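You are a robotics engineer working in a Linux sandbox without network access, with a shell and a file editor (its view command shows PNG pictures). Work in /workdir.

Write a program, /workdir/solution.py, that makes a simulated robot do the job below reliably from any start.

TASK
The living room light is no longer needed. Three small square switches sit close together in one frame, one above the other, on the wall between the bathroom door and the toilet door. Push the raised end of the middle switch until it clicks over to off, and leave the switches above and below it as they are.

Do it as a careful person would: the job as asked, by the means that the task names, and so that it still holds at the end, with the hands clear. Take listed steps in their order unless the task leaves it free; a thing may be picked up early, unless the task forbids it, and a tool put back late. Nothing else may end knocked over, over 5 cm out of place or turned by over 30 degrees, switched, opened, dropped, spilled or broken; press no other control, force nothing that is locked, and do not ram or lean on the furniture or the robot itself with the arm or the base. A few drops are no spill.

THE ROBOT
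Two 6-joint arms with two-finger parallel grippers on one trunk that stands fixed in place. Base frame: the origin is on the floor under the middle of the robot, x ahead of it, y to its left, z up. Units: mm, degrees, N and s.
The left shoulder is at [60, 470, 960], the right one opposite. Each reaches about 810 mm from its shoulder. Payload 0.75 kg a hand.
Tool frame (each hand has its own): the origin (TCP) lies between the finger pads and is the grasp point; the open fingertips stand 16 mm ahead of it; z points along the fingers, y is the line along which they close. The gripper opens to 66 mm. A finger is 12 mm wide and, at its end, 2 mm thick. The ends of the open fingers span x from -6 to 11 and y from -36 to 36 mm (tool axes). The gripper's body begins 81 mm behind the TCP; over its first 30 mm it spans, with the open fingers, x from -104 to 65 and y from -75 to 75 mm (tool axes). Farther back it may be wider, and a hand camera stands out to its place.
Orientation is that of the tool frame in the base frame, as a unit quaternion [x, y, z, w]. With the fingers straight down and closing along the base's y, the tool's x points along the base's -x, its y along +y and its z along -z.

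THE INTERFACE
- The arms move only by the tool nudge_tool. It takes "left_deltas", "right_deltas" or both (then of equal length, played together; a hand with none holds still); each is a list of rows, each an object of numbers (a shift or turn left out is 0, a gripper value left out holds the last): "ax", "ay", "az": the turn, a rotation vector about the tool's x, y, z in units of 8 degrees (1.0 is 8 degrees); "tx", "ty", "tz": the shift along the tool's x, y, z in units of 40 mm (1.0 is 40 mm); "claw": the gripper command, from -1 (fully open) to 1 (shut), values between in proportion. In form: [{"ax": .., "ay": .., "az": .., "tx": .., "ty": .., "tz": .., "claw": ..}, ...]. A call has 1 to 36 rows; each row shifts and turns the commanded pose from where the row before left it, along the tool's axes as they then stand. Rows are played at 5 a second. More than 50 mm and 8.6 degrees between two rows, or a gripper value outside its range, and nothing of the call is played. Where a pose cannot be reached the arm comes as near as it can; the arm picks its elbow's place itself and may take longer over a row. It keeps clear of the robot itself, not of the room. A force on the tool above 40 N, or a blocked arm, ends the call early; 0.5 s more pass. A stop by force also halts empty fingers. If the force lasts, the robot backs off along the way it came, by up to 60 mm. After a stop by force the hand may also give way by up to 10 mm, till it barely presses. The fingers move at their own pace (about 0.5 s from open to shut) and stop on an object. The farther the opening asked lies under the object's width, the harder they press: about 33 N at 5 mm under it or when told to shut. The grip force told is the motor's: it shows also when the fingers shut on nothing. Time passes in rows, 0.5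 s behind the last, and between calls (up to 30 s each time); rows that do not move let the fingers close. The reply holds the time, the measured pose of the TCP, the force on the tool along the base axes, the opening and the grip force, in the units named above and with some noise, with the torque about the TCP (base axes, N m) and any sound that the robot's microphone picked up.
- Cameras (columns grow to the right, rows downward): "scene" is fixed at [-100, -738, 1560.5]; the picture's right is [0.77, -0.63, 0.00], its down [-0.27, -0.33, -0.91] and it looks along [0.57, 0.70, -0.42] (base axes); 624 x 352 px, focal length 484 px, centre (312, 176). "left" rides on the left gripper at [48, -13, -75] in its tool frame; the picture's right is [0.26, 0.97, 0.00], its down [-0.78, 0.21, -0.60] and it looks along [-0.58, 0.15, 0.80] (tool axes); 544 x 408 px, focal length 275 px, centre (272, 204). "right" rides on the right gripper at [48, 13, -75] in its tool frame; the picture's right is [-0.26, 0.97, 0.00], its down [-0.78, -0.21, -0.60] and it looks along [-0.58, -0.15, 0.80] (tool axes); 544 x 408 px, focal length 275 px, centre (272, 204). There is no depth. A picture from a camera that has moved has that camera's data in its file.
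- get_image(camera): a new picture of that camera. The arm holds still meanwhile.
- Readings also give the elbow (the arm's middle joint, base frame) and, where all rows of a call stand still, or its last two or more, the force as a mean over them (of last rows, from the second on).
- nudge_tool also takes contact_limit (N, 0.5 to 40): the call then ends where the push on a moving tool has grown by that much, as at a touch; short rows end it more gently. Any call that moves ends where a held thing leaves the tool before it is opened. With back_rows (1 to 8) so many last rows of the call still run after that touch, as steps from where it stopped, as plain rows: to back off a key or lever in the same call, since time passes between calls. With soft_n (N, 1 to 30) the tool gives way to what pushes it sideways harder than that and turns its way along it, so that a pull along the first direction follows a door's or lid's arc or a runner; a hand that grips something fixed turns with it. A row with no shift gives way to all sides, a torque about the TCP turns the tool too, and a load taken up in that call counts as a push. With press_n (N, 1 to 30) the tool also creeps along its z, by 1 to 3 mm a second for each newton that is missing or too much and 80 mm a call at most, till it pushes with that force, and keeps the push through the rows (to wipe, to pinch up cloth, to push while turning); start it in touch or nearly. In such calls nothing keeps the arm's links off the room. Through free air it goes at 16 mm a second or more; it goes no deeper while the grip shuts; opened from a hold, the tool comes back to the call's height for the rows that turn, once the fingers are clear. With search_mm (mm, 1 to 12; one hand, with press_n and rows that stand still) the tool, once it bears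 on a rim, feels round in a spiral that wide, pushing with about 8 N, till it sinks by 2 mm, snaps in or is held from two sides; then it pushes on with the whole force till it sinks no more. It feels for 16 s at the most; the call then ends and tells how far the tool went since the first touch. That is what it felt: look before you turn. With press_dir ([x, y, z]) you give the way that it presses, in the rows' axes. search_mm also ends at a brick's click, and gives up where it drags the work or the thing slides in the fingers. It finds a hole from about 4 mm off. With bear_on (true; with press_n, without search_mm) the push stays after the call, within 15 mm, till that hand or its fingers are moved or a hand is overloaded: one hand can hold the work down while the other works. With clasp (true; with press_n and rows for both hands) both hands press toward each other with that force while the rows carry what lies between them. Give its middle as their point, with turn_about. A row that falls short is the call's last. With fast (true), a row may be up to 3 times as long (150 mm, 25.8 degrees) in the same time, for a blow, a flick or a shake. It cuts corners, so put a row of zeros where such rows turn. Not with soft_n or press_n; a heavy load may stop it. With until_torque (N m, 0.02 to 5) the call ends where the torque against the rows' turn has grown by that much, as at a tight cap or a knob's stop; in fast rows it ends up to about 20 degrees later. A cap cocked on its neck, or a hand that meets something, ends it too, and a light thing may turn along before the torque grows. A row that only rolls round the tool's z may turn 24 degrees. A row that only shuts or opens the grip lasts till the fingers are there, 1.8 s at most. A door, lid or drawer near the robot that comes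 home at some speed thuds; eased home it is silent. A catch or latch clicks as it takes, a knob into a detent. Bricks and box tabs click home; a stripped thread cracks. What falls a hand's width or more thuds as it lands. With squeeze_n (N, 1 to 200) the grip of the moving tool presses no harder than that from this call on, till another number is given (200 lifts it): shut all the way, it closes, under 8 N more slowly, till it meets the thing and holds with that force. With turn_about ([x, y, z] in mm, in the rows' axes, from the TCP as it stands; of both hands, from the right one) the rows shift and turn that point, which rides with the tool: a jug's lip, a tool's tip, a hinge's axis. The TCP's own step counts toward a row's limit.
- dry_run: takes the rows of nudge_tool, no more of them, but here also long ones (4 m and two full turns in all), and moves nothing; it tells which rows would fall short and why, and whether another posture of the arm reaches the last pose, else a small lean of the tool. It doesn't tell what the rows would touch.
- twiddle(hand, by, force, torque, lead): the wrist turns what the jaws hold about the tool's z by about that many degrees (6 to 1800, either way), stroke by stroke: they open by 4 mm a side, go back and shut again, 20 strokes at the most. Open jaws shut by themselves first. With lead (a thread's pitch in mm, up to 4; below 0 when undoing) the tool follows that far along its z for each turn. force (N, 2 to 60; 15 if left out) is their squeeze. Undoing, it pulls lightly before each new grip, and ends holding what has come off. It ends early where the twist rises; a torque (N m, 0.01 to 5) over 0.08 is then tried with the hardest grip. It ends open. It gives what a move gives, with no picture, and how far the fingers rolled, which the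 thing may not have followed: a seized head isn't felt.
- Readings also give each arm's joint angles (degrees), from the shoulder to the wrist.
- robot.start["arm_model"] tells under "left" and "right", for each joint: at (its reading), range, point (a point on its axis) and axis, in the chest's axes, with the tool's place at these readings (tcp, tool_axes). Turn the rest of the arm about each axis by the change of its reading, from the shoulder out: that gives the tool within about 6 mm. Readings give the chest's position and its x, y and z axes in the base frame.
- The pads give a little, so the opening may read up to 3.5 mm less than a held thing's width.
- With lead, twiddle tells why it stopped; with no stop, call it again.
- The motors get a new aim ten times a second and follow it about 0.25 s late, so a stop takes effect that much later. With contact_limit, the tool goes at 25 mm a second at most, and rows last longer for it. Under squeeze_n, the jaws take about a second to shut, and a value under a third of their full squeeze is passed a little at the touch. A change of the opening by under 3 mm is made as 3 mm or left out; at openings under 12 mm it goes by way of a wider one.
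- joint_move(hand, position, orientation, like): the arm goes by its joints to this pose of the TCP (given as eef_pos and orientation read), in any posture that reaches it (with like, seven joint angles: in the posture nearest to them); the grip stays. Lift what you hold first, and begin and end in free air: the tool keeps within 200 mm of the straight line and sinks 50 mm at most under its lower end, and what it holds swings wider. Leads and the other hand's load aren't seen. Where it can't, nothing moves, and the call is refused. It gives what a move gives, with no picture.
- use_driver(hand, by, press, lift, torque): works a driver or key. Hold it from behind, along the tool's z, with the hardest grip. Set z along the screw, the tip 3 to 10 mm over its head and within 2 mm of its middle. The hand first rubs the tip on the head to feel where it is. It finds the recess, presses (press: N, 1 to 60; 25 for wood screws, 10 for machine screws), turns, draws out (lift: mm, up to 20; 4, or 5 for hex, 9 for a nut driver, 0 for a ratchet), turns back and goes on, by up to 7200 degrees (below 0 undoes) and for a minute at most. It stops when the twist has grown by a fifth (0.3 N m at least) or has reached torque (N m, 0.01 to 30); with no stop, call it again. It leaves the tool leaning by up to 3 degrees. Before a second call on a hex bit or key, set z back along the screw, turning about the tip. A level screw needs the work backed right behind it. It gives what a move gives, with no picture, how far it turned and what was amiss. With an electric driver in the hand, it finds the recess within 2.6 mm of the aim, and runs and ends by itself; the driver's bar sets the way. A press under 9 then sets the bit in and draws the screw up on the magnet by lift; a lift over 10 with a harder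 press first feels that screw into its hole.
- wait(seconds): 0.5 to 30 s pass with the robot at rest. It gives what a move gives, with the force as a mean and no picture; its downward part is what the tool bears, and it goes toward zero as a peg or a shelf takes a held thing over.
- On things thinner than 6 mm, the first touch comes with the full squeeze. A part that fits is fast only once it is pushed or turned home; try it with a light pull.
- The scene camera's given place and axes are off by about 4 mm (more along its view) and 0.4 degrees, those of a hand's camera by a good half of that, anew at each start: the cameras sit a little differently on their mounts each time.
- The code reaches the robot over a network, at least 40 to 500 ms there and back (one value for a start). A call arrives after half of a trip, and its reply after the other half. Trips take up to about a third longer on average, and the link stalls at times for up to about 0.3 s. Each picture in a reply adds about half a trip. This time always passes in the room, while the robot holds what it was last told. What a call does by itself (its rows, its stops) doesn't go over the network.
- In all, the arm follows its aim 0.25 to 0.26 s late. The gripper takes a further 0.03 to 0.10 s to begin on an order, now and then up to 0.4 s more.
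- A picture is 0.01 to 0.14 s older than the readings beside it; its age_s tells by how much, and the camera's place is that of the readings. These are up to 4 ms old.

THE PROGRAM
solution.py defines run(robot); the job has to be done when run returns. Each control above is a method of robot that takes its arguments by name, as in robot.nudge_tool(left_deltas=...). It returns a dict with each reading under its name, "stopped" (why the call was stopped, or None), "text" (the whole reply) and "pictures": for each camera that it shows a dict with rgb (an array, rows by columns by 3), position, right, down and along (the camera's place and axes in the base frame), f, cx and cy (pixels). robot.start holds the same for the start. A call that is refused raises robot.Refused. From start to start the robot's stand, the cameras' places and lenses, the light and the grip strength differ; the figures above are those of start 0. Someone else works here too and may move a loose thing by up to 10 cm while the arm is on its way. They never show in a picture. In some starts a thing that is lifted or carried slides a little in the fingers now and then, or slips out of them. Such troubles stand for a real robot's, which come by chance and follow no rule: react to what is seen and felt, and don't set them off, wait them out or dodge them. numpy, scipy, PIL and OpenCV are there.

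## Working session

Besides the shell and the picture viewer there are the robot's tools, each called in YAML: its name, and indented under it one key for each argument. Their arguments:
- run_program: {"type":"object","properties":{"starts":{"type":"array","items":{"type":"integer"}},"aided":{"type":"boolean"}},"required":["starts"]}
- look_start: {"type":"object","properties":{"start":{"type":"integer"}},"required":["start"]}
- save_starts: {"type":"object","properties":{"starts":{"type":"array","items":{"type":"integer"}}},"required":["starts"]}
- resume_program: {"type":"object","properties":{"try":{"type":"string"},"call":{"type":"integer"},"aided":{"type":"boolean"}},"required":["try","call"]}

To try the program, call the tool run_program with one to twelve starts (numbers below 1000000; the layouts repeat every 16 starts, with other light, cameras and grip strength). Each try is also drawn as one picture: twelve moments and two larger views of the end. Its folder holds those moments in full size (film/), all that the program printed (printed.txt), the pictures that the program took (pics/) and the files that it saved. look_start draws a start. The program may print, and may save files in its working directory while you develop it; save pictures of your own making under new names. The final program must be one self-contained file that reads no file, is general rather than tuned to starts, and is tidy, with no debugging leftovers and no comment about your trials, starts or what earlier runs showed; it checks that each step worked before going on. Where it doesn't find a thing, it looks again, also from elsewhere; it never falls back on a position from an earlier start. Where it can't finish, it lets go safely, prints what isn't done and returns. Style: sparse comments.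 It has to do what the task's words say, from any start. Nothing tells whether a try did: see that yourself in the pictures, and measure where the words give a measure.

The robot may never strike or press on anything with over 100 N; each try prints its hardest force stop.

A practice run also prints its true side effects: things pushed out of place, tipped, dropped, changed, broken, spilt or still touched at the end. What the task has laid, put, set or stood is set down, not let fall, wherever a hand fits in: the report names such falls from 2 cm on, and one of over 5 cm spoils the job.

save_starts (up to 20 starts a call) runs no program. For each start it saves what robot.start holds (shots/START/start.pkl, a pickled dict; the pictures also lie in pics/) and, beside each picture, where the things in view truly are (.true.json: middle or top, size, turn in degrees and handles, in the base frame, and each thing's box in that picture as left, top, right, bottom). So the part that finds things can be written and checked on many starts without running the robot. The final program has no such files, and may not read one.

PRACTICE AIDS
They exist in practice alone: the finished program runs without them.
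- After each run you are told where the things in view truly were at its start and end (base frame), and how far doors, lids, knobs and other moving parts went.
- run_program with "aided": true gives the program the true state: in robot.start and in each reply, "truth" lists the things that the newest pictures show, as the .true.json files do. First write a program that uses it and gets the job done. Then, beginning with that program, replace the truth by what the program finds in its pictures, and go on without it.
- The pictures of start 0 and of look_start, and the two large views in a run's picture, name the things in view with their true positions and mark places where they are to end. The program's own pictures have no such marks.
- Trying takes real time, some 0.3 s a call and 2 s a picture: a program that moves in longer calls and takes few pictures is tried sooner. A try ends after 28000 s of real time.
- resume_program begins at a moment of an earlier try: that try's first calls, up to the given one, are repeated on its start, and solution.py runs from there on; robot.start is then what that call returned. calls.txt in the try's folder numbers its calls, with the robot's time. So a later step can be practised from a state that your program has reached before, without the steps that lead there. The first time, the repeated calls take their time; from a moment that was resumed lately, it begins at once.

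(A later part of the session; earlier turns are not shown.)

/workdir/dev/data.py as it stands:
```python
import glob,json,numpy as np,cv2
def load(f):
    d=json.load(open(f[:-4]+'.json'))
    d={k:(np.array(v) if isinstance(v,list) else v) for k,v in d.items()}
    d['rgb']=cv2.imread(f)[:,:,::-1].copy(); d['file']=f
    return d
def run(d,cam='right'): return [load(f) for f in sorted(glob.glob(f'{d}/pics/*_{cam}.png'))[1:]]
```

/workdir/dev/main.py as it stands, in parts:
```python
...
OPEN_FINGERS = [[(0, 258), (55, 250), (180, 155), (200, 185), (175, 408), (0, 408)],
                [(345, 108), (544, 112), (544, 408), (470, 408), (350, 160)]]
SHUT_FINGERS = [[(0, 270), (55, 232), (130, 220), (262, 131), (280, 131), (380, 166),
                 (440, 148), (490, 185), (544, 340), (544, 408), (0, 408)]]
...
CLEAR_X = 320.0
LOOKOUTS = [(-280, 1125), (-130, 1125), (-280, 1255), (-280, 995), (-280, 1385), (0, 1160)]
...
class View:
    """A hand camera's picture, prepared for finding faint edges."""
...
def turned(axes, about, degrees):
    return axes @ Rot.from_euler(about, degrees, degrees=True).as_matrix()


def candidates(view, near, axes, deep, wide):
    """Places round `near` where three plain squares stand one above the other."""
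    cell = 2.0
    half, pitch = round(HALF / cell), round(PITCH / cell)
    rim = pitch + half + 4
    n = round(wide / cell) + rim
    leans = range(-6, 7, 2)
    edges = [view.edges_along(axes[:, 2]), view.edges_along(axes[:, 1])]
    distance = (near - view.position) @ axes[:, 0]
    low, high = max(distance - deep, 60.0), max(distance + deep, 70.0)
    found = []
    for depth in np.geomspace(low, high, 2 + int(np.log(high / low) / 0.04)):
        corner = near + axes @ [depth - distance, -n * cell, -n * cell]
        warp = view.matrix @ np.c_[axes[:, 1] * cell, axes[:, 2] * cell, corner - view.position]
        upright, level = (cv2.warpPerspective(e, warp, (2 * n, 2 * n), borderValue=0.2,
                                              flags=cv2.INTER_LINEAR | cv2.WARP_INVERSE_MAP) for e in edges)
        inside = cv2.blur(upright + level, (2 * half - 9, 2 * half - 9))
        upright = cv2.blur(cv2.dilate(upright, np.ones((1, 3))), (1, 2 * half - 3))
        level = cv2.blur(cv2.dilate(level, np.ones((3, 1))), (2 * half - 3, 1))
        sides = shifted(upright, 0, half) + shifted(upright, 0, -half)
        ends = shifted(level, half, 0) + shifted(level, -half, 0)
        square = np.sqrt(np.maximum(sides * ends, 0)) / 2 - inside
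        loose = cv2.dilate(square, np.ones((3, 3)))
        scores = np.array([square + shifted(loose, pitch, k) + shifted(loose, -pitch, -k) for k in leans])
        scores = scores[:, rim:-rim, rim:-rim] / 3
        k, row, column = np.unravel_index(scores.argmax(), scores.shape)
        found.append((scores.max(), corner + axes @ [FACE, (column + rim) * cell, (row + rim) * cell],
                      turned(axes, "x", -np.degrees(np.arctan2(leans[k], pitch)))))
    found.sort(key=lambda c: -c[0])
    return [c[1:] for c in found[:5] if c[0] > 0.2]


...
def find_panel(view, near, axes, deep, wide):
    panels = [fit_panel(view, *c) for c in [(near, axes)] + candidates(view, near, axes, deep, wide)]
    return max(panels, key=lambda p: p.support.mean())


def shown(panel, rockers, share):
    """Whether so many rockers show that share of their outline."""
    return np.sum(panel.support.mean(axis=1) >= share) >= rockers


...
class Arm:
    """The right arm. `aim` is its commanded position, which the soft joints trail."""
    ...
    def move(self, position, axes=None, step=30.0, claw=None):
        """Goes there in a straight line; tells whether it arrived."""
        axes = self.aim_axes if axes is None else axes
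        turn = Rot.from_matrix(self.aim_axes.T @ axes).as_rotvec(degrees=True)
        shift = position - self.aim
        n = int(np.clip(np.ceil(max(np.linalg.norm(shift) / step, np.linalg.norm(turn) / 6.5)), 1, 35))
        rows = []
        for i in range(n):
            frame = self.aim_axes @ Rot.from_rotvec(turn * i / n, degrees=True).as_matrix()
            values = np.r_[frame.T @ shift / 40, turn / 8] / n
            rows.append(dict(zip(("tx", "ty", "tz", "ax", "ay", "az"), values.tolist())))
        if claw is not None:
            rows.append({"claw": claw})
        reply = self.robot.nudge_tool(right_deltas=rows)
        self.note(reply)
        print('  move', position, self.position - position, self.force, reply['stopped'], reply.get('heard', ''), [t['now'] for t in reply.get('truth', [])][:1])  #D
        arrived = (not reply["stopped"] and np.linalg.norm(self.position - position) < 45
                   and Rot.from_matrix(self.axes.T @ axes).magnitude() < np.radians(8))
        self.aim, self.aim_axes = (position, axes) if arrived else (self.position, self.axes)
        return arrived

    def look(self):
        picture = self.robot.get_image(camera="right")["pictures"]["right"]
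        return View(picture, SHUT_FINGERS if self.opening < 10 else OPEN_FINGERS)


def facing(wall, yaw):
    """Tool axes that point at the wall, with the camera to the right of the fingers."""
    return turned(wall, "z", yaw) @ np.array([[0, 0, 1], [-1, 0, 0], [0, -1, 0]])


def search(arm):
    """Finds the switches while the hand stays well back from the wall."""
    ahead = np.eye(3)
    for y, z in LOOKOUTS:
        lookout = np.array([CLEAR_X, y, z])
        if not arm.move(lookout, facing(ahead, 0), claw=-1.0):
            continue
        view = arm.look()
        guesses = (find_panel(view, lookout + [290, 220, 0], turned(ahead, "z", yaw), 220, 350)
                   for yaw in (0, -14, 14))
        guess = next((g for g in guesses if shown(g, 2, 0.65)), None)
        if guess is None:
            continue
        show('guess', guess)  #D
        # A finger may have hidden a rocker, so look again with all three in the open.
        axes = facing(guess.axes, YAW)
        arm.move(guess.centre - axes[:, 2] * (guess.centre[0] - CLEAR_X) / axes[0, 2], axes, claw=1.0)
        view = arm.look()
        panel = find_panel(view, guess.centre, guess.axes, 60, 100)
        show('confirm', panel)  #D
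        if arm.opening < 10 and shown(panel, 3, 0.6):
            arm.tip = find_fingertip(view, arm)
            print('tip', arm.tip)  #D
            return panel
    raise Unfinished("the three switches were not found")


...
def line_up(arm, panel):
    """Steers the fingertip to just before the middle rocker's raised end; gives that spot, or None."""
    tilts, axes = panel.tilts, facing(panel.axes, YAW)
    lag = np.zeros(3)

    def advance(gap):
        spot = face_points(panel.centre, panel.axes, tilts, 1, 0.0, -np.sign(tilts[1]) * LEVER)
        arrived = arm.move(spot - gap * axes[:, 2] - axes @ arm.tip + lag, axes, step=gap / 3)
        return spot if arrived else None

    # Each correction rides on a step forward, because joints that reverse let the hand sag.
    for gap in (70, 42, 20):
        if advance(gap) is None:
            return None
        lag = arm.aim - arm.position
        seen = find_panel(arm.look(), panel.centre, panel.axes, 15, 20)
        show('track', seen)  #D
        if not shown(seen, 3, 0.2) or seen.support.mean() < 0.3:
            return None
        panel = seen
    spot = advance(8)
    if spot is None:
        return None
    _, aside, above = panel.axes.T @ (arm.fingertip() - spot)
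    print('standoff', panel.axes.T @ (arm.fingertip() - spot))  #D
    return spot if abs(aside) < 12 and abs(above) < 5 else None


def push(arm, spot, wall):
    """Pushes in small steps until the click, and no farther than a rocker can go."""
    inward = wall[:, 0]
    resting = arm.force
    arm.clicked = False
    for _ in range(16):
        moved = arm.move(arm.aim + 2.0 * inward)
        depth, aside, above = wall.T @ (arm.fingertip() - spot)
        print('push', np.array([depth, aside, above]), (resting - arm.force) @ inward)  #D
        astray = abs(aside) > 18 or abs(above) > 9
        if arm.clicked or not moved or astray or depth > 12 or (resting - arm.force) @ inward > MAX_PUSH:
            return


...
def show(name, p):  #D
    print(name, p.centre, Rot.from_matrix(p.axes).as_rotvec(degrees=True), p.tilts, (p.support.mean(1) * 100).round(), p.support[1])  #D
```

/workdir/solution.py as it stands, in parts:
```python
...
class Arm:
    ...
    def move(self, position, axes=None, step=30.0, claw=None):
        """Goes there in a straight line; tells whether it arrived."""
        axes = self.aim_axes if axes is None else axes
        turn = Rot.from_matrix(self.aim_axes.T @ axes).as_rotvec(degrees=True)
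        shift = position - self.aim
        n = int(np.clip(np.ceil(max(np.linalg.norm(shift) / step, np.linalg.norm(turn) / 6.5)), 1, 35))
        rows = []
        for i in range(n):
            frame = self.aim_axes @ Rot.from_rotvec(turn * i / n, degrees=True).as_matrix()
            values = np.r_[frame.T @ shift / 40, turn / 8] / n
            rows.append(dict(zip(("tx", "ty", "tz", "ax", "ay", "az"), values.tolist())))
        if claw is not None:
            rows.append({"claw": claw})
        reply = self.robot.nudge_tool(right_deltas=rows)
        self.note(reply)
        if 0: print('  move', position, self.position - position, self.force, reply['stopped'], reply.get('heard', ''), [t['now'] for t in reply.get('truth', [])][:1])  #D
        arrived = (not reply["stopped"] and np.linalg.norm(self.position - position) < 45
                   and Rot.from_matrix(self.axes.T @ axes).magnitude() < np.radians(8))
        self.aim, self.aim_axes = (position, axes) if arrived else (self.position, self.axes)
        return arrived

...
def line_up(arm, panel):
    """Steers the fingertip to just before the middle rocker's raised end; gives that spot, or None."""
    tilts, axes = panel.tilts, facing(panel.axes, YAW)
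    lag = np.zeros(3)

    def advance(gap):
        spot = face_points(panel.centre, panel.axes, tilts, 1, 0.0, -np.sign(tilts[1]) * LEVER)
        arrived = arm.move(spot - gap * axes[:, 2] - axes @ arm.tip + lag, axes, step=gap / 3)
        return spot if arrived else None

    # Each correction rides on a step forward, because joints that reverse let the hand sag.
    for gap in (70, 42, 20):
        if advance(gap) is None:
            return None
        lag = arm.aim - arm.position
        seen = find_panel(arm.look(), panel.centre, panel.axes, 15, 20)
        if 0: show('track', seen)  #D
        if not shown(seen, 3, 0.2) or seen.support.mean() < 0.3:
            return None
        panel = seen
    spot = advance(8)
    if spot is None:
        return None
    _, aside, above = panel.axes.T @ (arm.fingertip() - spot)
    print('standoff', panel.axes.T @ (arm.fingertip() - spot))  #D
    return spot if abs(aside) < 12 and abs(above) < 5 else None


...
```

run_program:
  starts: [3,5]
  aided: true

```text
start 3: the program ran to its end; ended at 84 s after 70 calls; force stops 0; side effects: none; picture: runs/006_start3/film.png
truly, at the start (base frame, mm): living room light switch middle [614.0, -45.0, 1142.0], turned to 4.5 degrees (shut -4.0, open 4.0)
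truly, at the end (base frame, mm): living room light switch middle [614.0, -45.0, 1142.0], turned to 4.5 degrees (shut -4.0, open 4.0); toilet fan switch middle [614.0, -45.0, 1071.0], turned to -4.5 degrees (shut -4.0, open 4.0); toilet room light switch middle [614.0, -45.0, 1213.0], turned to 4.5 degrees (shut -4.0, open 4.0)
truly, parts that move: living room light switch turns from -4 (shut) to 4 (open) degrees: 4.5 at the start, -4.5 to 4.5 on the way, 4.5 at the end; toilet fan switch turns from -4 (shut) to 4 (open) degrees: -4.5 at the start, -4.5 to -4.5 on the way, -4.5 at the end; toilet room light switch turns from -4 (shut) to 4 (open) degrees: 4.5 at the start, 4.5 to 4.5 on the way, 4.5 at the end
guess [ 612.7  -43.8 1128. ] [-1.2  0.5 -1. ] [-4.8  4.2  4.3] [65. 96. 90.] [1.  1.  0.8 1. ]
confirm [ 612.6  -45.5 1134.4] [-1.4  0.3 -0.8] [-4.2  4.7  4.4] [ 96. 100. 100.] [1. 1. 1. 1.]
tip [ 9.4  0.8 16. ]
inspect [ 612.4  -46.8 1138.1] [-1.2  0.2 -0.5] [-4.4  4.4  4.8] [100. 100. 100.] [1. 1. 1. 1.]
standoff [-7.6 -2.4 -0.6]
push [-5.4 -2.4  0.3] 0.49700029532718526
at [ 601.5  -49.8 1123.3]
BACK [-0.1  0.2 -1.2]
BACK [-2.4  2.4 -4.1]
BACK [-4.7  4.1 -7.7]
BACK [-7.9  6.7 -9.4]
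BACK [-11.6   5.7  -4.4]
backed [ 590.   -44.1 1118.9]
inspect [ 611.8  -46.8 1138.6] [-1.3  0.2 -0.4] [-4.4  4.4  4.6] [100. 100.  94.] [1. 1. 1. 1.]
standoff [-7.7 -3.9  0.5]
push [-5.9 -3.9  0.2] 1.3984914839436058
push [-4.  -3.5 -0.3] 0.39706465364095855
push [-2.2 -2.9 -0.2] -0.09966240052439759
push [-0.1 -3.7  0.3] 0.20783025080047268
push [ 2.1 -3.2 -0.5] -0.39378390918702705
at [ 609.2  -50.6 1123. ]
BACK [ 0.7 -0.4 -1.1]
BACK [-1.4  2.2 -2.1]
BACK [-3.8  3.4 -6.6]
BACK [-7.1  5.1 -9. ]
BACK [-10.9   4.6  -4.8]
backed [ 598.3  -46.  1118.1]
inspect [ 612.   -46.8 1138.4] [-1.2  0.2 -0.3] [-4.2 -4.2  4.6] [100. 100.  94.] [1. 1. 1. 1.]
SECOND ROUND
guess [ 614.   -43.1 1128.8] [-1.2  0.5 -0.5] [-4.1 -4.   3.6] [90. 94. 94.] [1.  0.8 0.9 1. ]
confirm [ 613.8  -45.3 1134.6] [-1.5  0.2 -0.3] [-3.7 -4.   4.6] [ 88. 100. 100.] [1. 1. 1. 1.]
tip [ 8.  0. 16.]
inspect [ 612.1  -47.  1138.2] [-1.2  0.2 -0.5] [-4.3 -4.2  4.4] [100. 100.  98.] [1. 1. 1. 1.]
standoff [-6.4 -3.6  0.8]
push [-5.6 -3.5  1.5] -1.0965258678476788
push [-4.3 -2.7  0.9] -0.38666815948049826
push [-1.9 -2.4  1.7] 0.8965237509042455
push [-0.3 -2.1  1.8] 4.682638848439973
push [ 2.2 -2.2  1.4] 2.085335019614423
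at [ 609.1  -49.2 1158.6]
BACK [ 0.2  0.2 -0.6]
BACK [-1.3  1.6 -1.6]
BACK [-3.2  3.4 -6.3]
BACK [-5.4  4.8 -9.2]
BACK [-10.1   5.1  -4.2]
backed [ 599.   -44.  1154.4]
inspect [ 612.   -46.9 1138.5] [-1.3  0.2 -0.5] [-4.4  4.5  4.7] [100. 100.  96.] [1. 1. 1. 1.]
Done: the middle switch went over to off and the other two stand as before.

start 5: the program ran to its end; ended at 117 s after 69 calls; force stops 0; side effects: none; picture: runs/006_start5/film.png
truly, at the start (base frame, mm): living room light switch middle [564.0, 5.0, 1142.0], turned to 4.5 degrees (shut -4.0, open 4.0)
truly, at the end (base frame, mm): living room light switch middle [564.0, 5.0, 1142.0], turned to 4.5 degrees (shut -4.0, open 4.0); toilet fan switch middle [564.0, 5.0, 1071.0], turned to -4.5 degrees (shut -4.0, open 4.0); toilet room light switch middle [564.0, 5.0, 1213.0], turned to 4.5 degrees (shut -4.0, open 4.0)
truly, parts that move: living room light switch turns from -4 (shut) to 4 (open) degrees: 4.5 at the start, -4.5 to 4.5 on the way, 4.5 at the end; toilet fan switch turns from -4 (shut) to 4 (open) degrees: -4.5 at the start, -4.5 to -4.5 on the way, -4.5 at the end; toilet room light switch turns from -4 (shut) to 4 (open) degrees: 4.5 at the start, 4.5 to 4.5 on the way, 4.5 at the end
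guess [ 544.2   41.9 1145.3] [-5.  -4.3  3.4] [-4.2  6.4  1.3] [83. 90. 90.] [1.  0.7 0.9 1. ]
confirm [ 545.4   39.1 1167.5] [-4.3 -5.6  2.4] [-3.9  4.3  4.1] [ 90. 100.  98.] [1. 1. 1. 1.]
tip [10.3 -1.2 16. ]
inspect [ 549.9   28.4 1159.3] [-5.3 -5.4  1.9] [-4.6  4.6  4.8] [ 62. 100. 100.] [1. 1. 1. 1.]
standoff [-8.  -1.7 -2. ]
push [-6.2 -1.4 -1.6] 0.15416853460401775
at [ 540.    23.2 1135.6]
BACK [-0.4  1.2 -0.7]
BACK [-3.5  3.7 -0.8]
BACK [-6.8  5.6 -4.2]
BACK [-11.1   7.6  -7.7]
BACK [-16.6   9.   -3.1]
backed [ 523.5   31.3 1130.1]
inspect [ 548.1   31.4 1157.4] [-5.3 -5.4  2.5] [-4.5  4.5  4.9] [100. 100. 100.] [1. 1. 1. 1.]
standoff [-8.2 -2.3 -1.6]
push [-6.1 -2.3 -1. ] 0.13470239591809258
push [-4.2 -1.7 -1. ] 0.017136931945610598
push [-1.7 -2.4 -1.3] -0.6572773089167072
push [-0.8 -0.9 -0.6] 1.9422246049659515
push [ 1.2 -1.3 -1. ] 2.162707707613302
at [ 547.4   24.  1136.4]
BACK [-0.1  0.1 -0.3]
BACK [-2.3  2.  -1.8]
BACK [-6.7  4.9 -6.5]
BACK [-10.    7.1  -8. ]
BACK [-14.3   7.4  -4.5]
backed [ 533.4   30.2 1129.9]
inspect [ 547.9   31.8 1158.2] [-5.5 -5.2  2.5] [-3.8 -4.3  4.7] [ 96. 100. 100.] [1. 1. 1. 1.]
SECOND ROUND
guess [ 543.2   44.7 1146.4] [-4.9 -3.7  2.4] [-6.5 -4.4  2.7] [83. 98. 98.] [1.  0.9 1.  1. ]
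confirm [ 547.9   38.4 1169.7] [-4.4 -5.5  3.5] [-3.8 -4.5  4.1] [ 81. 100. 100.] [1. 1. 1. 1.]
tip [ 8.  0. 16.]
inspect [ 549.8   28.  1158.6] [-5.4 -5.3  2. ] [-4.  -4.3  4.6] [ 67. 100. 100.] [1. 1. 1. 1.]
standoff [-7.2 -1.1 -0.2]
push [-5.7 -0.6 -0.3] 0.10464314159605248
push [-2.8 -1.5  0.4] 0.5362704922523654
push [-1.6 -0.5  1.2] 2.7089038500800693
push [-0.3 -0.5  1.2] 1.7148708990193007
at [ 546.5   22.8 1171.3]
BACK [ 0.4  0.1 -2.3]
BACK [-2.9  3.5 -2.6]
BACK [-6.   5.9 -2.5]
BACK [-10.1   8.5  -3.9]
BACK [-13.2   8.9  -2.7]
backed [ 533.3   30.9 1166.6]
inspect [ 548.    31.6 1157.9] [-5.4 -5.4  2.4] [-4.4  4.4  4.9] [100. 100. 100.] [1. 1. 1. 1.]
Done: the middle switch went over to off and the other two stand as before.
```

```bash
cd /workdir; python - <<'E'
s=open('dev/main.py').read()
s+='''
def run(robot):
    np.set_printoptions(precision=1, suppress=True, linewidth=200)
    arm = Arm(robot)
    ahead = np.eye(3)
    for y, z in LOOKOUTS:
        lookout = np.array([CLEAR_X, y, z])
        print(arm.move(lookout, facing(ahead, 0), claw=-1.0))
        view = arm.look()
        for yaw in (0, -14, 14):
            g = find_panel(view, lookout + [290, 220, 0], turned(ahead, "z", yaw), 220, 350)
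            print('   ', yaw, shown(g, 2, .65), g.centre, (g.support.mean(1) * 100).round())
'''
open('solution.py','w').write(s)
E
```

```text
(no output)
```

run_program:
  starts: [1,2,9]
  aided: true

```text
start 1: the program ran to its end; ended at 41 s after 12 calls; force stops 0; side effects: none; picture: runs/007_start1/film.png
truly, at the start (base frame, mm): living room light switch middle [514.0, 5.0, 1142.0], turned to 4.5 degrees (shut -4.0, open 4.0)
truly, at the end (base frame, mm): living room light switch middle [514.0, 5.0, 1142.0], turned to 4.5 degrees (shut -4.0, open 4.0); toilet fan switch middle [514.0, 5.0, 1071.0], turned to -4.5 degrees (shut -4.0, open 4.0); toilet room light switch middle [514.0, 5.0, 1213.0], turned to 4.5 degrees (shut -4.0, open 4.0)
truly, parts that move: living room light switch turns from -4 (shut) to 4 (open) degrees: 4.5 at the start, 4.5 to 4.5 on the way, 4.5 at the end; toilet fan switch turns from -4 (shut) to 4 (open) degrees: -4.5 at the start, -4.5 to -4.5 on the way, -4.5 at the end; toilet room light switch turns from -4 (shut) to 4 (open) degrees: 4.5 at the start, 4.5 to 4.5 on the way, 4.5 at the end
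  move [ 320. -280. 1125.] [-0.1 -0.2  3.7] [-3.1  2.   6.9] None  [4.5]
True
    0 True [ 496.5   39.8 1171.7] [98. 94. 96.]
    -14 True [ 495.8   39.2 1171.8] [71. 81. 81.]
    14 True [ 496.3   38.5 1171.8] [ 98. 100.  98.]
  move [ 320. -130. 1125.] [ 0.1 -1.1 -2. ] [ -0.3 -15.3  -2.1] None  [4.5]
True
    0 True [ 501.7   37.6 1170. ] [ 96. 100.  69.]
    -14 True [ 501.5   37.5 1169.9] [100. 100.  71.]
    14 True [ 502.    38.  1170.1] [ 98. 100.  69.]
  move [ 320. -280. 1255.] [-0.7  6.  -7.3] [-3.6  3.2 -8.1] None  [4.5]
True
    0 True [ 515.8   36.1 1244.8] [83. 96. 25.]
    -14 False [ 517.2   42.2 1244.9] [60. 73. 27.]
    14 True [ 515.9   36.2 1244.6] [ 90. 100.  25.]
  move [ 320. -280.  995.] [1.9 1.  3.4] [0.2 4.6 7.4] None  [4.5]
True
    0 True [ 482.4   43.8 1162.9] [79. 94. 38.]
    -14 False [ 422.9 -318.2 1046.8] [33. 19. 38.]
    14 True [ 482.9   43.8 1163. ] [ 88. 100.  38.]
  move [ 320. -280. 1385.] [-2.8  1.6 -1.4] [  0.2  -9.1 -13.1] None  [4.5]
True
    0 False [ 877.6 -122.3 1376.1] [27. 48. 48.]
    -14 False [ 873.1 -121.7 1376.1] [29. 48. 48.]
    14 False [ 615.7 -218.3 1363.3] [46. 58. 25.]
  move [ 320.    0. 1160.] [ 0.2 -0.8 -5.9] [ -2.  -21.3  -4.8] None  [4.5]
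True
    0 True [ 509.8   30.5 1169.4] [ 81. 100.  98.]
    -14 True [ 509.7   30.4 1169.4] [ 85. 100.  98.]
    14 True [ 509.9   30.6 1169.4] [ 83. 100.  98.]

start 2: the program ran to its end; ended at 44 s after 12 calls; force stops 0; side effects: none; picture: runs/007_start2/film.png
truly, at the start (base frame, mm): living room light switch middle [564.0, 5.0, 1142.0], turned to 4.5 degrees (shut -4.0, open 4.0)
truly, at the end (base frame, mm): living room light switch middle [564.0, 5.0, 1142.0], turned to 4.5 degrees (shut -4.0, open 4.0); toilet room light switch middle [564.0, 5.0, 1213.0], turned to 4.5 degrees (shut -4.0, open 4.0); toilet fan switch middle [564.0, 5.0, 1071.0], turned to -4.5 degrees (shut -4.0, open 4.0)
truly, parts that move: living room light switch turns from -4 (shut) to 4 (open) degrees: 4.5 at the start, 4.5 to 4.5 on the way, 4.5 at the end; toilet fan switch turns from -4 (shut) to 4 (open) degrees: -4.5 at the start, -4.5 to -4.5 on the way, -4.5 at the end; toilet room light switch turns from -4 (shut) to 4 (open) degrees: 4.5 at the start, 4.5 to 4.5 on the way, 4.5 at the end
  move [ 320. -280. 1125.] [-0.3 -0.7  1. ] [-2.8  1.6  5. ] None  [4.5]
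True
    0 True [ 601.6  -37.3 1116.8] [58. 92. 90.]
    -14 True [ 600.4  -37.1 1116.6] [48. 81. 85.]
    14 True [ 604.8  -34.6 1117.3] [60. 88. 90.]
  move [ 320. -130. 1125.] [ 1.6 -2.5 -2.2] [  0.5 -13.6  -1.8] None  [4.5]
True
    0 True [ 595.5  -35.5 1117.6] [ 62. 100. 100.]
    -14 True [ 594.8  -35.9 1117.6] [ 62. 100. 100.]
    14 True [ 595.9  -35.3 1117.7] [ 62. 100. 100.]
  move [ 320. -280. 1255.] [-2.   6.2 -4.1] [-1.1  9.3  0.1] None  [4.5]
True
    0 False [ 433.2  146.4 1192.2] [56. 56. 50.]
    -14 False [ 596.5  -20.5 1247.8] [71. 25.  0.]
    14 False [ 609.4  -13.4 1246. ] [79. 21.  0.]
  move [ 320. -280.  995.] [-1.8  1.8  3.1] [1.  2.9 7.6] None  [4.5]
True
    0 True [ 602.8  -44.8 1134.8] [81. 92. 40.]
    -14 True [ 602.   -45.6 1134.6] [83. 88. 38.]
    14 True [ 603.3  -44.5 1134.9] [85. 94. 40.]
  move [ 320. -280. 1385.] [-0.9 -0.3  2.3] [ -0.8  -7.5 -12.5] None  [4.5]
True
    0 False [ 425.2  120.4 1538.2] [40. 40. 65.]
    -14 False [ 769.9 -218.  1357. ] [42. 44. 25.]
    14 False [ 451.   245.5 1288.5] [38. 46. 62.]
  move [ 320.    0. 1160.] [ 2.1 -1.5 -7.8] [ -2.5 -19.   -3.1] None  [4.5]
True
    0 False [ 583.8  -30.6 1113.2] [38. 54. 75.]
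    -14 False [ 583.   -30.6 1113.1] [38. 54. 75.]
    14 False [ 585.   -30.6 1113.3] [35. 54. 73.]

start 9: the program ran to its end; ended at 45 s after 12 calls; force stops 0; side effects: none; picture: runs/007_start9/film.png
truly, at the start (base frame, mm): living room light switch middle [614.0, -45.0, 1142.0], turned to 4.5 degrees (shut -4.0, open 4.0)
truly, at the end (base frame, mm): living room light switch middle [614.0, -45.0, 1142.0], turned to 4.5 degrees (shut -4.0, open 4.0); toilet room light switch middle [614.0, -45.0, 1213.0], turned to 4.5 degrees (shut -4.0, open 4.0); toilet fan switch middle [614.0, -45.0, 1071.0], turned to -4.5 degrees (shut -4.0, open 4.0)
truly, parts that move: living room light switch turns from -4 (shut) to 4 (open) degrees: 4.5 at the start, 4.5 to 4.5 on the way, 4.5 at the end; toilet fan switch turns from -4 (shut) to 4 (open) degrees: -4.5 at the start, -4.5 to -4.5 on the way, -4.5 at the end; toilet room light switch turns from -4 (shut) to 4 (open) degrees: 4.5 at the start, 4.5 to 4.5 on the way, 4.5 at the end
  move [ 320. -280. 1125.] [-0.8 -1.4  2.5] [-2.   1.2  6. ] None  [4.5]
True
    0 True [ 613.8  -46.8 1128.3] [62. 88. 96.]
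    -14 True [ 613.1  -47.  1128.2] [62. 79. 96.]
    14 True [ 614.4  -46.8 1128.4] [65. 88. 98.]
  move [ 320. -130. 1125.] [ 1.7 -1.4 -2.7] [ -0.2 -12.8  -1.6] None  [4.5]
True
    0 True [ 614.2  -48.1 1129.8] [ 81. 100.  96.]
    -14 True [ 613.8  -48.3 1129.8] [ 81. 100.  98.]
    14 True [ 614.4  -47.9 1129.9] [ 81. 100.  98.]
  move [ 320. -280. 1255.] [-1.   4.8 -6.9] [-2.3  2.4 -7.5] None  [4.5]
True
    0 False [ 453.1 -331.4 1344.8] [29. 27. 27.]
    -14 False [ 453.4 -331.9 1344.4] [31. 33. 27.]
    14 False [ 418.7  133.2 1199.3] [62. 73. 60.]
  move [ 320. -280.  995.] [2.  0.5 2.7] [0.9 2.8 7.3] None  [4.5]
True
    0 True [ 615.5  -50.4 1129.9] [98. 96. 44.]
    -14 True [ 612.5  -53.1 1129. ] [100.  90.  42.]
    14 True [ 617.1  -49.2 1130.3] [98. 96. 44.]
  move [ 320. -280. 1385.] [-3.6  0.8 -0.7] [  1.4  -8.3 -10.7] None  [4.5]
True
    0 False [ 442.  -336.3 1464.9] [27. 35. 27.]
    -14 False [ 443.9 -335.2 1464.8] [27. 38. 23.]
    14 False [ 456.   258.  1370.5] [48. 60. 62.]
  move [ 320.    0. 1160.] [ 0.9 -0.6 -6. ] [ -0.3 -17.7  -3.6] None  [4.5]
True
    0 False [ 618.9  -47.5 1203.1] [44. 58. 25.]
    -14 False [ 619.4  -47.7 1203.2] [44. 58. 23.]
    14 False [ 618.4  -47.2 1203. ] [44. 60. 25.]
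```

```bash
cd /workdir; python - <<'E'
s=open('dev/main.py').read()
s=s.replace('''    distance = (near - view.position) @ axes[:, 0]
''','''    distance, left, up = (near - view.position) @ axes
    span = np.arange(rim - n, n - rim) * cell
    aside = np.hypot(left + span, up + span[:, None])
''')
s=s.replace('''        scores = scores[:, rim:-rim, rim:-rim] / 3
''','''        # At a grazing view, any clutter looks like squares.
        scores = scores[:, rim:-rim, rim:-rim] / 3 * (aside < 1.9 * depth)
''')
s=s.replace('''        view = arm.look()
        guesses = (find_panel(view, lookout + [290, 220, 0], turned(ahead, "z", yaw), 220, 350)
                   for yaw in (0, -14, 14))
        guess = next((g for g in guesses if shown(g, 2, 0.65)), None)
        if guess is None:
            continue
''','''        guess = find_panel(arm.look(), lookout + [290, 220, 0], ahead, 220, 350)
        if not shown(guess, 2, 0.6):
            continue
''')
open('dev/main.py','w').write(s)
E
cat > dev/test2.py <<'E'
import sys,glob;sys.path.insert(0,'dev')
from data import *
from main import *
from multiprocessing import Pool
np.set_printoptions(precision=1,suppress=True,linewidth=200)
def spoil(p,seed):
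    r=np.random.default_rng(seed);p=dict(p)
    p['rgb']=np.clip(cv2.GaussianBlur(p['rgb'].astype('float32'),(0,0),0.8)*0.7+r.normal(0,1.5,p['rgb'].shape[:2])[...,None],0,255).astype('uint8');return p
def job(a):
    d,i,kind=a;p=run_(d)[i];out=f'{d[5:]} {i} {kind} '
    for q in (p,spoil(p,i)):
        if kind=='far':
            g=find_panel(View(q,OPEN_FINGERS),np.array([610,p['position'][1]+268,p['position'][2]+13]),np.eye(3),220,350)
            out+=f'| {shown(g,2,.6)} {g.centre.round()} {(g.support.mean(1)*100).round()} '
        else:
            c={0:(614,-45),1:(514,5),2:(564,5)}[int(d.split('start')[1])%16%3]
            g=find_panel(View(q,SHUT_FINGERS),np.array([*c,1142.]),np.eye(3),35,40)
            out+=f'| {g.tilts} {(g.support.mean(1)*100).round()} {g.support[1,:2].mean():.2f} '
    return out
import data; run_=data.run
jobs=[(d,i,'far') for d in sorted(glob.glob('runs/007_*')) for i in range(6)]+[(d,0,'far') for d in sorted(glob.glob('runs/003_*'))]
jobs+=[(d,i,'near') for d in sorted(glob.glob('runs/005_*')) for i in (2,5,6)]
with Pool(2) as P:
    for o in P.imap(job,jobs): print(o)
E
OMP_NUM_THREADS=1 OPENBLAS_NUM_THREADS=1 python dev/test2.py
```

```text
007_start1 0 far | True [ 496.   40. 1172.] [98. 92. 96.] | True [ 497.   39. 1172.] [85. 85. 81.] 
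007_start1 1 far | True [ 502.   38. 1170.] [ 98. 100.  69.] | True [ 503.   39. 1170.] [85. 94. 71.] 
007_start1 2 far | True [ 515.   30. 1174.] [23. 85. 94.] | True [ 516.   37. 1245.] [83. 94. 25.] 
007_start1 3 far | True [ 483.   44. 1163.] [81. 94. 38.] | True [ 482.   42. 1163.] [77. 94. 38.] 
007_start1 4 far | False [ 873. -124. 1376.] [27. 50. 48.] | False [ 929. -104. 1380.] [29. 48. 40.] 
007_start1 5 far | True [ 510.   31. 1169.] [ 81. 100.  98.] | True [ 510.   31. 1169.] [ 81. 100.  98.] 
007_start2 0 far | True [ 602.  -37. 1117.] [56. 90. 90.] | True [ 592.  -46. 1118.] [50. 85. 88.] 
007_start2 1 far | True [ 596.  -36. 1118.] [ 62. 100. 100.] | True [ 597.  -35. 1117.] [ 54. 100.  94.] 
007_start2 2 far | False [ 605.  -12. 1247.] [75. 25.  0.] | False [ 606.  -12. 1246.] [77. 23.  2.] 
007_start2 3 far | True [ 603.  -45. 1135.] [83. 90. 40.] | True [ 601.  -48. 1135.] [92. 92. 38.] 
007_start2 4 far | False [ 830. -202. 1278.] [33. 44. 46.] | False [ 910. -181. 1271.] [25. 50. 48.] 
007_start2 5 far | False [ 584.  -31. 1113.] [38. 54. 75.] | False [ 584.  -30. 1113.] [35. 54. 75.] 
007_start9 0 far | True [ 614.  -47. 1128.] [62. 85. 96.] | True [ 610.  -51. 1128.] [67. 90. 88.] 
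007_start9 1 far | True [ 614.  -48. 1130.] [ 81. 100.  96.] | True [ 615.  -48. 1130.] [71. 90. 92.] 
007_start9 2 far | False [ 714.   26. 1255.] [46. 35.  0.] | False [ 615.  -45. 1200.] [19. 85. 23.] 
007_start9 3 far | True [ 616.  -50. 1130.] [94. 98. 44.] | True [ 615.  -51. 1130.] [83. 85. 44.] 
007_start9 4 far | False [ 451. -334. 1473.] [25. 40. 33.] | False [ 461. -334. 1477.] [23. 35. 31.] 
007_start9 5 far | False [ 619.  -48. 1203.] [44. 58. 25.] | False [ 618.  -47. 1203.] [44. 58. 25.] 
003_start0 0 far | True [ 606.  -17. 1167.] [71. 88. 90.] | True [ 606.  -18. 1167.] [60. 83. 77.] 
003_start1 0 far | True [ 501.   38. 1173.] [94. 94. 90.] | True [ 502.   38. 1172.] [81. 79. 83.] 
003_start10 0 far | True [ 495.   32. 1137.] [54. 96. 96.] | True [ 494.   29. 1137.] [50. 96. 94.] 
003_start13 0 far | True [ 524.    3. 1142.] [48. 94. 94.] | True [ 523.    2. 1141.] [44. 83. 79.] 
003_start2 0 far | True [ 606.  -30. 1186.] [96. 98. 25.] | True [ 604.  -34. 1186.] [90. 88. 25.] 
003_start3 0 far | True [ 610.  -45. 1129.] [ 31.  94. 100.] | True [ 618.  -39. 1200.] [100.  90.  25.] 
003_start4 0 far | True [ 486.   38. 1152.] [75. 88. 79.] | True [ 488.   40. 1152.] [60. 88. 81.] 
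003_start5 0 far | True [ 547.   38. 1153.] [79. 94. 85.] | True [ 544.   31. 1152.] [67. 85. 77.] 
003_start6 0 far | True [ 619.  -53. 1143.] [42. 92. 98.] | True [ 618.  -55. 1143.] [42. 83. 92.] 
003_start7 0 far | True [ 534.    0. 1188.] [100.  92.  23.] | True [ 533.   -3. 1188.] [83. 83. 25.] 
003_start8 0 far | True [ 562.   15. 1133.] [46. 96. 90.] | True [ 563.   15. 1133.] [33. 81. 83.] 
003_start9 0 far | True [ 619.  -44. 1200.] [98. 98. 25.] | True [ 620.  -44. 1200.] [88. 96. 25.] 
005_start0 2 near | [-4.8  4.5  4.7] [ 71. 100. 100.] 1.00 | [-4.8  4.5  4.9] [ 69. 100. 100.] 1.00 
005_start0 5 near | [-5.1  4.8  4.8] [75. 65. 73.] 0.50 | [-5.4  4.7  4.9] [77. 65. 73.] 0.50 
005_start0 6 near | [-4.2 -4.2  4.6] [100. 100.  98.] 1.00 | [-4.1 -4.1  4.7] [100. 100.  98.] 1.00 
005_start2 2 near | [-4.3  4.1  4.8] [100.  79. 100.] 0.58 | [-4.2  3.9  4.8] [100.  79.  98.] 0.58 
005_start2 5 near | [-4.8  4.9  4.4] [71. 60. 77.] 0.50 | [-5.   4.8  4.5] [75. 60. 79.] 0.50 
005_start2 6 near | [-4.1 -4.1  4.7] [100. 100. 100.] 1.00 | [-4.  -4.3  4.6] [ 98. 100. 100.] 1.00 
005_start4 2 near | [-4.5  4.4  4.9] [ 87. 100. 100.] 1.00 | [-4.5  4.3  5. ] [ 87. 100. 100.] 1.00 
005_start4 5 near | [-4.8  4.7  4.8] [79. 52. 79.] 0.42 | [-4.5  4.3  5.4] [81. 58. 75.] 0.50 
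005_start4 6 near | [-4.1 -4.1  4.6] [100. 100. 100.] 1.00 | [-3.9 -4.1  4.6] [100. 100. 100.] 1.00 
```

```bash
cd /workdir; python - <<'E'
s=open('dev/main.py').read()
t=s.replace("        show('guess', guess)  #D\n","        guess = guess._replace(centre=guess.centre + [0, 0, 71 if guess.centre[0] < 560 else -71]); show('guess', guess)\n")
t=t.replace("        print('  move'","        if 0: print('  move'").replace("        show('track'","        if 0: show('track'").replace("        print('push'","        if 0: print('push'")
open('solution.py','w').write(t)
E
```

```text
(no output)
```

run_program:
  starts: [7,6,8]
  aided: true

```text
start 7: the program ran to its end; ended at 39 s after 24 calls; force stops 0; side effects: none; picture: runs/008_start7/film.png
truly, at the start (base frame, mm): living room light switch middle [514.0, 5.0, 1142.0], turned to 4.5 degrees (shut -4.0, open 4.0)
truly, at the end (base frame, mm): living room light switch middle [514.0, 5.0, 1142.0], turned to -4.5 degrees (shut -4.0, open 4.0); toilet fan switch middle [514.0, 5.0, 1071.0], turned to -4.5 degrees (shut -4.0, open 4.0); toilet room light switch middle [514.0, 5.0, 1213.0], turned to 4.5 degrees (shut -4.0, open 4.0)
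truly, parts that move: living room light switch turns from -4 (shut) to 4 (open) degrees: 4.5 at the start, -4.5 to 4.5 on the way, -4.5 at the end; toilet fan switch turns from -4 (shut) to 4 (open) degrees: -4.5 at the start, -4.5 to -4.5 on the way, -4.5 at the end; toilet room light switch turns from -4 (shut) to 4 (open) degrees: 4.5 at the start, 4.5 to 4.5 on the way, 4.5 at the end
guess [ 530.4   -6.8 1185.3] [-3.8  0.3 -3. ] [-4.5  4.6  3.7] [ 60.  94. 100.] [1.  0.8 0.9 1. ]
confirm [ 524.8  -11.6 1135.5] [-4.  -0.  -2.1] [-5.3  4.6  4.3] [ 75.  88. 100.] [1.  1.  1.  0.5]
tip [ 9.2  1.4 16. ]
inspect [ 523.8   -6.2 1139.8] [-3.5 -0.8 -2.1] [-4.4  4.5  4.8] [100.  81. 100.] [0.2 1.  1.  1. ]
standoff [-8.3 -2.9 -0.1]
at [ 519.2   -4.9 1125.5]
backed [ 507.1    0.8 1122.2]
inspect [ 523.    -6.1 1140.8] [-3.5 -0.9 -2.1] [-4.  -4.2  4.5] [100. 100. 100.] [1. 1. 1. 1.]
Done: the middle switch went over to off and the other two stand as before.

start 6: the program ran to its end; ended at 36 s after 23 calls; force stops 0; side effects: none; picture: runs/008_start6/film.png
truly, at the start (base frame, mm): living room light switch middle [614.0, -45.0, 1142.0], turned to 4.5 degrees (shut -4.0, open 4.0)
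truly, at the end (base frame, mm): living room light switch middle [614.0, -45.0, 1142.0], turned to -4.5 degrees (shut -4.0, open 4.0); toilet fan switch middle [614.0, -45.0, 1071.0], turned to -4.5 degrees (shut -4.0, open 4.0); toilet room light switch middle [614.0, -45.0, 1213.0], turned to 4.5 degrees (shut -4.0, open 4.0)
truly, parts that move: living room light switch turns from -4 (shut) to 4 (open) degrees: 4.5 at the start, -4.5 to 4.5 on the way, -4.5 at the end; toilet fan switch turns from -4 (shut) to 4 (open) degrees: -4.5 at the start, -4.5 to -4.5 on the way, -4.5 at the end; toilet room light switch turns from -4 (shut) to 4 (open) degrees: 4.5 at the start, 4.5 to 4.5 on the way, 4.5 at the end
guess [ 622.3  -51.1 1072.5] [-0.7 -1.3 -3.8] [-5.8  4.3  3.3] [92. 96. 94.] [0.9 0.9 1.  1. ]
confirm [ 618.   -50.9 1150.4] [-0.5 -1.6 -2.1] [-4.1  3.8  3.8] [100. 100. 100.] [1. 1. 1. 1.]
tip [10.8  2.6 16. ]
inspect [ 618.2  -50.9 1145.9] [-0.5 -1.4 -1.6] [-4.6  4.4  4.6] [ 94. 100. 100.] [1. 1. 1. 1.]
standoff [-7.8 -3.7 -0.1]
at [ 615.5  -53.  1127. ]
backed [ 603.1  -46.8 1122.6]
inspect [ 617.5  -50.5 1145.7] [-0.6 -1.5 -1.3] [-4.2 -4.2  4.7] [100. 100. 100.] [1. 1. 1. 1.]
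Done: the middle switch went over to off and the other two stand as before.

start 8: the program ran to its end; ended at 40 s after 22 calls; force stops 0; side effects: none; picture: runs/008_start8/film.png
truly, at the start (base frame, mm): living room light switch middle [564.0, 5.0, 1142.0], turned to 4.5 degrees (shut -4.0, open 4.0)
truly, at the end (base frame, mm): living room light switch middle [564.0, 5.0, 1142.0], turned to -4.5 degrees (shut -4.0, open 4.0); toilet fan switch middle [564.0, 5.0, 1071.0], turned to -4.5 degrees (shut -4.0, open 4.0); toilet room light switch middle [564.0, 5.0, 1213.0], turned to 4.5 degrees (shut -4.0, open 4.0)
truly, parts that move: living room light switch turns from -4 (shut) to 4 (open) degrees: 4.5 at the start, -4.5 to 4.5 on the way, -4.5 at the end; toilet fan switch turns from -4 (shut) to 4 (open) degrees: -4.5 at the start, -4.5 to -4.5 on the way, -4.5 at the end; toilet room light switch turns from -4 (shut) to 4 (open) degrees: 4.5 at the start, 4.5 to 4.5 on the way, 4.5 at the end
guess [ 563.7   14.2 1063.8] [ 0.5  1.2 -0.2] [-4.1  0.7  3.5] [88. 92. 85.] [0.9 1.  0.8 1. ]
confirm [ 566.1    8.2 1129.1] [ 0.4  1.5 -1.1] [-3.8  4.4  4.9] [100.  98. 100.] [1.  1.  1.  0.9]
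tip [ 4.8 -1.6 16. ]
inspect [ 562.    10.5 1135. ] [ 0.7  1.8 -0.2] [-4.5  4.4  4.7] [100.  92. 100.] [0.7 1.  1.  1. ]
standoff [-7.7 -2.6 -0.3]
at [ 555.8    9.2 1121.5]
backed [ 545.9   13.3 1118.6]
inspect [ 562.1   10.4 1135.1] [ 0.8  1.8 -0. ] [-4.1 -4.1  4.4] [100. 100. 100.] [1. 1. 1. 1.]
Done: the middle switch went over to off and the other two stand as before.
```

```bash
cd /workdir; grep -v '#D$' dev/main.py > solution.py; python -m pyflakes solution.py 2>/dev/null; python -c "import solution"; sed -n '/^class Arm/,$p' solution.py
```

```text
class Arm:
    """The right arm. `aim` is its commanded position, which the soft joints trail."""

    def __init__(self, robot):
        self.robot = robot
        self.tip = FINGERTIP
        self.clicked = False
        self.note(robot.start)
        self.aim, self.aim_axes = self.position, self.axes

    def note(self, reply):
        self.position = np.array(reply["right_eef_pos"], float)
        self.axes = Rot.from_quat(reply["right_orientation"]).as_matrix()
        self.force = np.array(reply["right_force"], float)
        self.opening = reply["right_opening"]
        self.clicked |= "click" in str(reply.get("heard", ""))

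    def fingertip(self):
        return self.position + self.axes @ self.tip

    def move(self, position, axes=None, step=30.0, claw=None):
        """Goes there in a straight line; tells whether it arrived."""
        axes = self.aim_axes if axes is None else axes
        turn = Rot.from_matrix(self.aim_axes.T @ axes).as_rotvec(degrees=True)
        shift = position - self.aim
        n = int(np.clip(np.ceil(max(np.linalg.norm(shift) / step, np.linalg.norm(turn) / 6.5)), 1, 35))
        rows = []
        for i in range(n):
            frame = self.aim_axes @ Rot.from_rotvec(turn * i / n, degrees=True).as_matrix()
            values = np.r_[frame.T @ shift / 40, turn / 8] / n
            rows.append(dict(zip(("tx", "ty", "tz", "ax", "ay", "az"), values.tolist())))
        if claw is not None:
            rows.append({"claw": claw})
        reply = self.robot.nudge_tool(right_deltas=rows)
        self.note(reply)
        arrived = (not reply["stopped"] and np.linalg.norm(self.position - position) < 45
                   and Rot.from_matrix(self.axes.T @ axes).magnitude() < np.radians(8))
        self.aim, self.aim_axes = (position, axes) if arrived else (self.position, self.axes)
        return arrived

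    def look(self):
        picture = self.robot.get_image(camera="right")["pictures"]["right"]
        return View(picture, SHUT_FINGERS if self.opening < 10 else OPEN_FINGERS)


def facing(wall, yaw):
    """Tool axes that point at the wall, with the camera to the right of the fingers."""
    return turned(wall, "z", yaw) @ np.array([[0, 0, 1], [-1, 0, 0], [0, -1, 0]])


def search(arm):
    """Finds the switches while the hand stays well back from the wall."""
    ahead = np.eye(3)
    for y, z in LOOKOUTS:
        lookout = np.array([CLEAR_X, y, z])
        if not arm.move(lookout, facing(ahead, 0), claw=-1.0):
            continue
        guess = find_panel(arm.look(), lookout + [290, 220, 0], ahead, 220, 350)
        if not shown(guess, 2, 0.6):
            continue
        # A finger may have hidden a rocker, so look again with all three in the open.
        axes = facing(guess.axes, YAW)
        arm.move(guess.centre - axes[:, 2] * (guess.centre[0] - CLEAR_X) / axes[0, 2], axes, claw=1.0)
        view = arm.look()
        panel = find_panel(view, guess.centre, guess.axes, 60, 100)
        if arm.opening < 10 and shown(panel, 3, 0.6):
            arm.tip = find_fingertip(view, arm)
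            return panel
    raise Unfinished("the three switches were not found")


def inspect(arm, panel):
    """Looks from close by and from the side until the tilt of each rocker is plain."""
    for distance, yaw in ((125, YAW), (150, YAW + 10), (115, YAW - 10), (180, YAW)):
        axes = facing(panel.axes, yaw)
        arm.move(panel.centre - distance * axes[:, 2], axes)
        seen = find_panel(arm.look(), panel.centre, panel.axes, 30, 35)
        if shown(seen, 3, 0.5):
            panel = seen
            if np.all(np.abs(seen.tilts) > 2.5) and seen.support[1, :2].mean() >= 0.4:
                return panel
    raise Unfinished("it could not be seen which way the switches stand")


def line_up(arm, panel):
    """Steers the fingertip to just before the middle rocker's raised end; gives that spot, or None."""
    tilts, axes = panel.tilts, facing(panel.axes, YAW)
    lag = np.zeros(3)

    def advance(gap):
        spot = face_points(panel.centre, panel.axes, tilts, 1, 0.0, -np.sign(tilts[1]) * LEVER)
        arrived = arm.move(spot - gap * axes[:, 2] - axes @ arm.tip + lag, axes, step=gap / 3)
        return spot if arrived else None

    # Each correction rides on a step forward, because joints that reverse let the hand sag.
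    for gap in (70, 42, 20):
        if advance(gap) is None:
            return None
        lag = arm.aim - arm.position
        seen = find_panel(arm.look(), panel.centre, panel.axes, 15, 20)
        if not shown(seen, 3, 0.2) or seen.support.mean() < 0.3:
            return None
        panel = seen
    spot = advance(8)
    if spot is None:
        return None
    _, aside, above = panel.axes.T @ (arm.fingertip() - spot)
    return spot if abs(aside) < 12 and abs(above) < 5 else None


def push(arm, spot, wall):
    """Pushes in small steps until the click, and no farther than a rocker can go."""
    inward = wall[:, 0]
    resting = arm.force
    arm.clicked = False
    for _ in range(16):
        moved = arm.move(arm.aim + 2.0 * inward)
        depth, aside, above = wall.T @ (arm.fingertip() - spot)
        astray = abs(aside) > 18 or abs(above) > 9
        if arm.clicked or not moved or astray or depth > 12 or (resting - arm.force) @ inward > MAX_PUSH:
            return


def back_off(arm, wall):
    # The lift makes up for the sag, which would carry the fingers toward the switch below.
    arm.move(arm.aim + wall @ [-20, 0, 18], step=6)
    arm.move(arm.aim + wall @ [-45, -15, 0])


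def switch_off(arm):
    panel = inspect(arm, search(arm))
    before = np.sign(panel.tilts)
    for _ in range(4):
        spot = line_up(arm, panel)
        if spot is not None:
            push(arm, spot, panel.axes)
        back_off(arm, panel.axes)
        panel = inspect(arm, panel)
        changed = np.sign(panel.tilts) != before
        if changed[0] or changed[2]:
            raise Unfinished("a neighbouring switch no longer stands as it did")
        if changed[1]:
            return
    raise Unfinished("the middle switch did not go over")


def run(robot):
    arm = Arm(robot)
    try:
        switch_off(arm)
        print("Done: the middle switch went over to off and the other two stand as before.")
    except (Unfinished, robot.Refused) as reason:
        heard = " A click was heard." if arm.clicked else ""
        print(f"Not done: {reason}.{heard}")
    if arm.aim[0] > CLEAR_X + 1:
        arm.move(arm.aim - arm.aim_axes[:, 2] * min(arm.aim[0] - CLEAR_X, 150))
```

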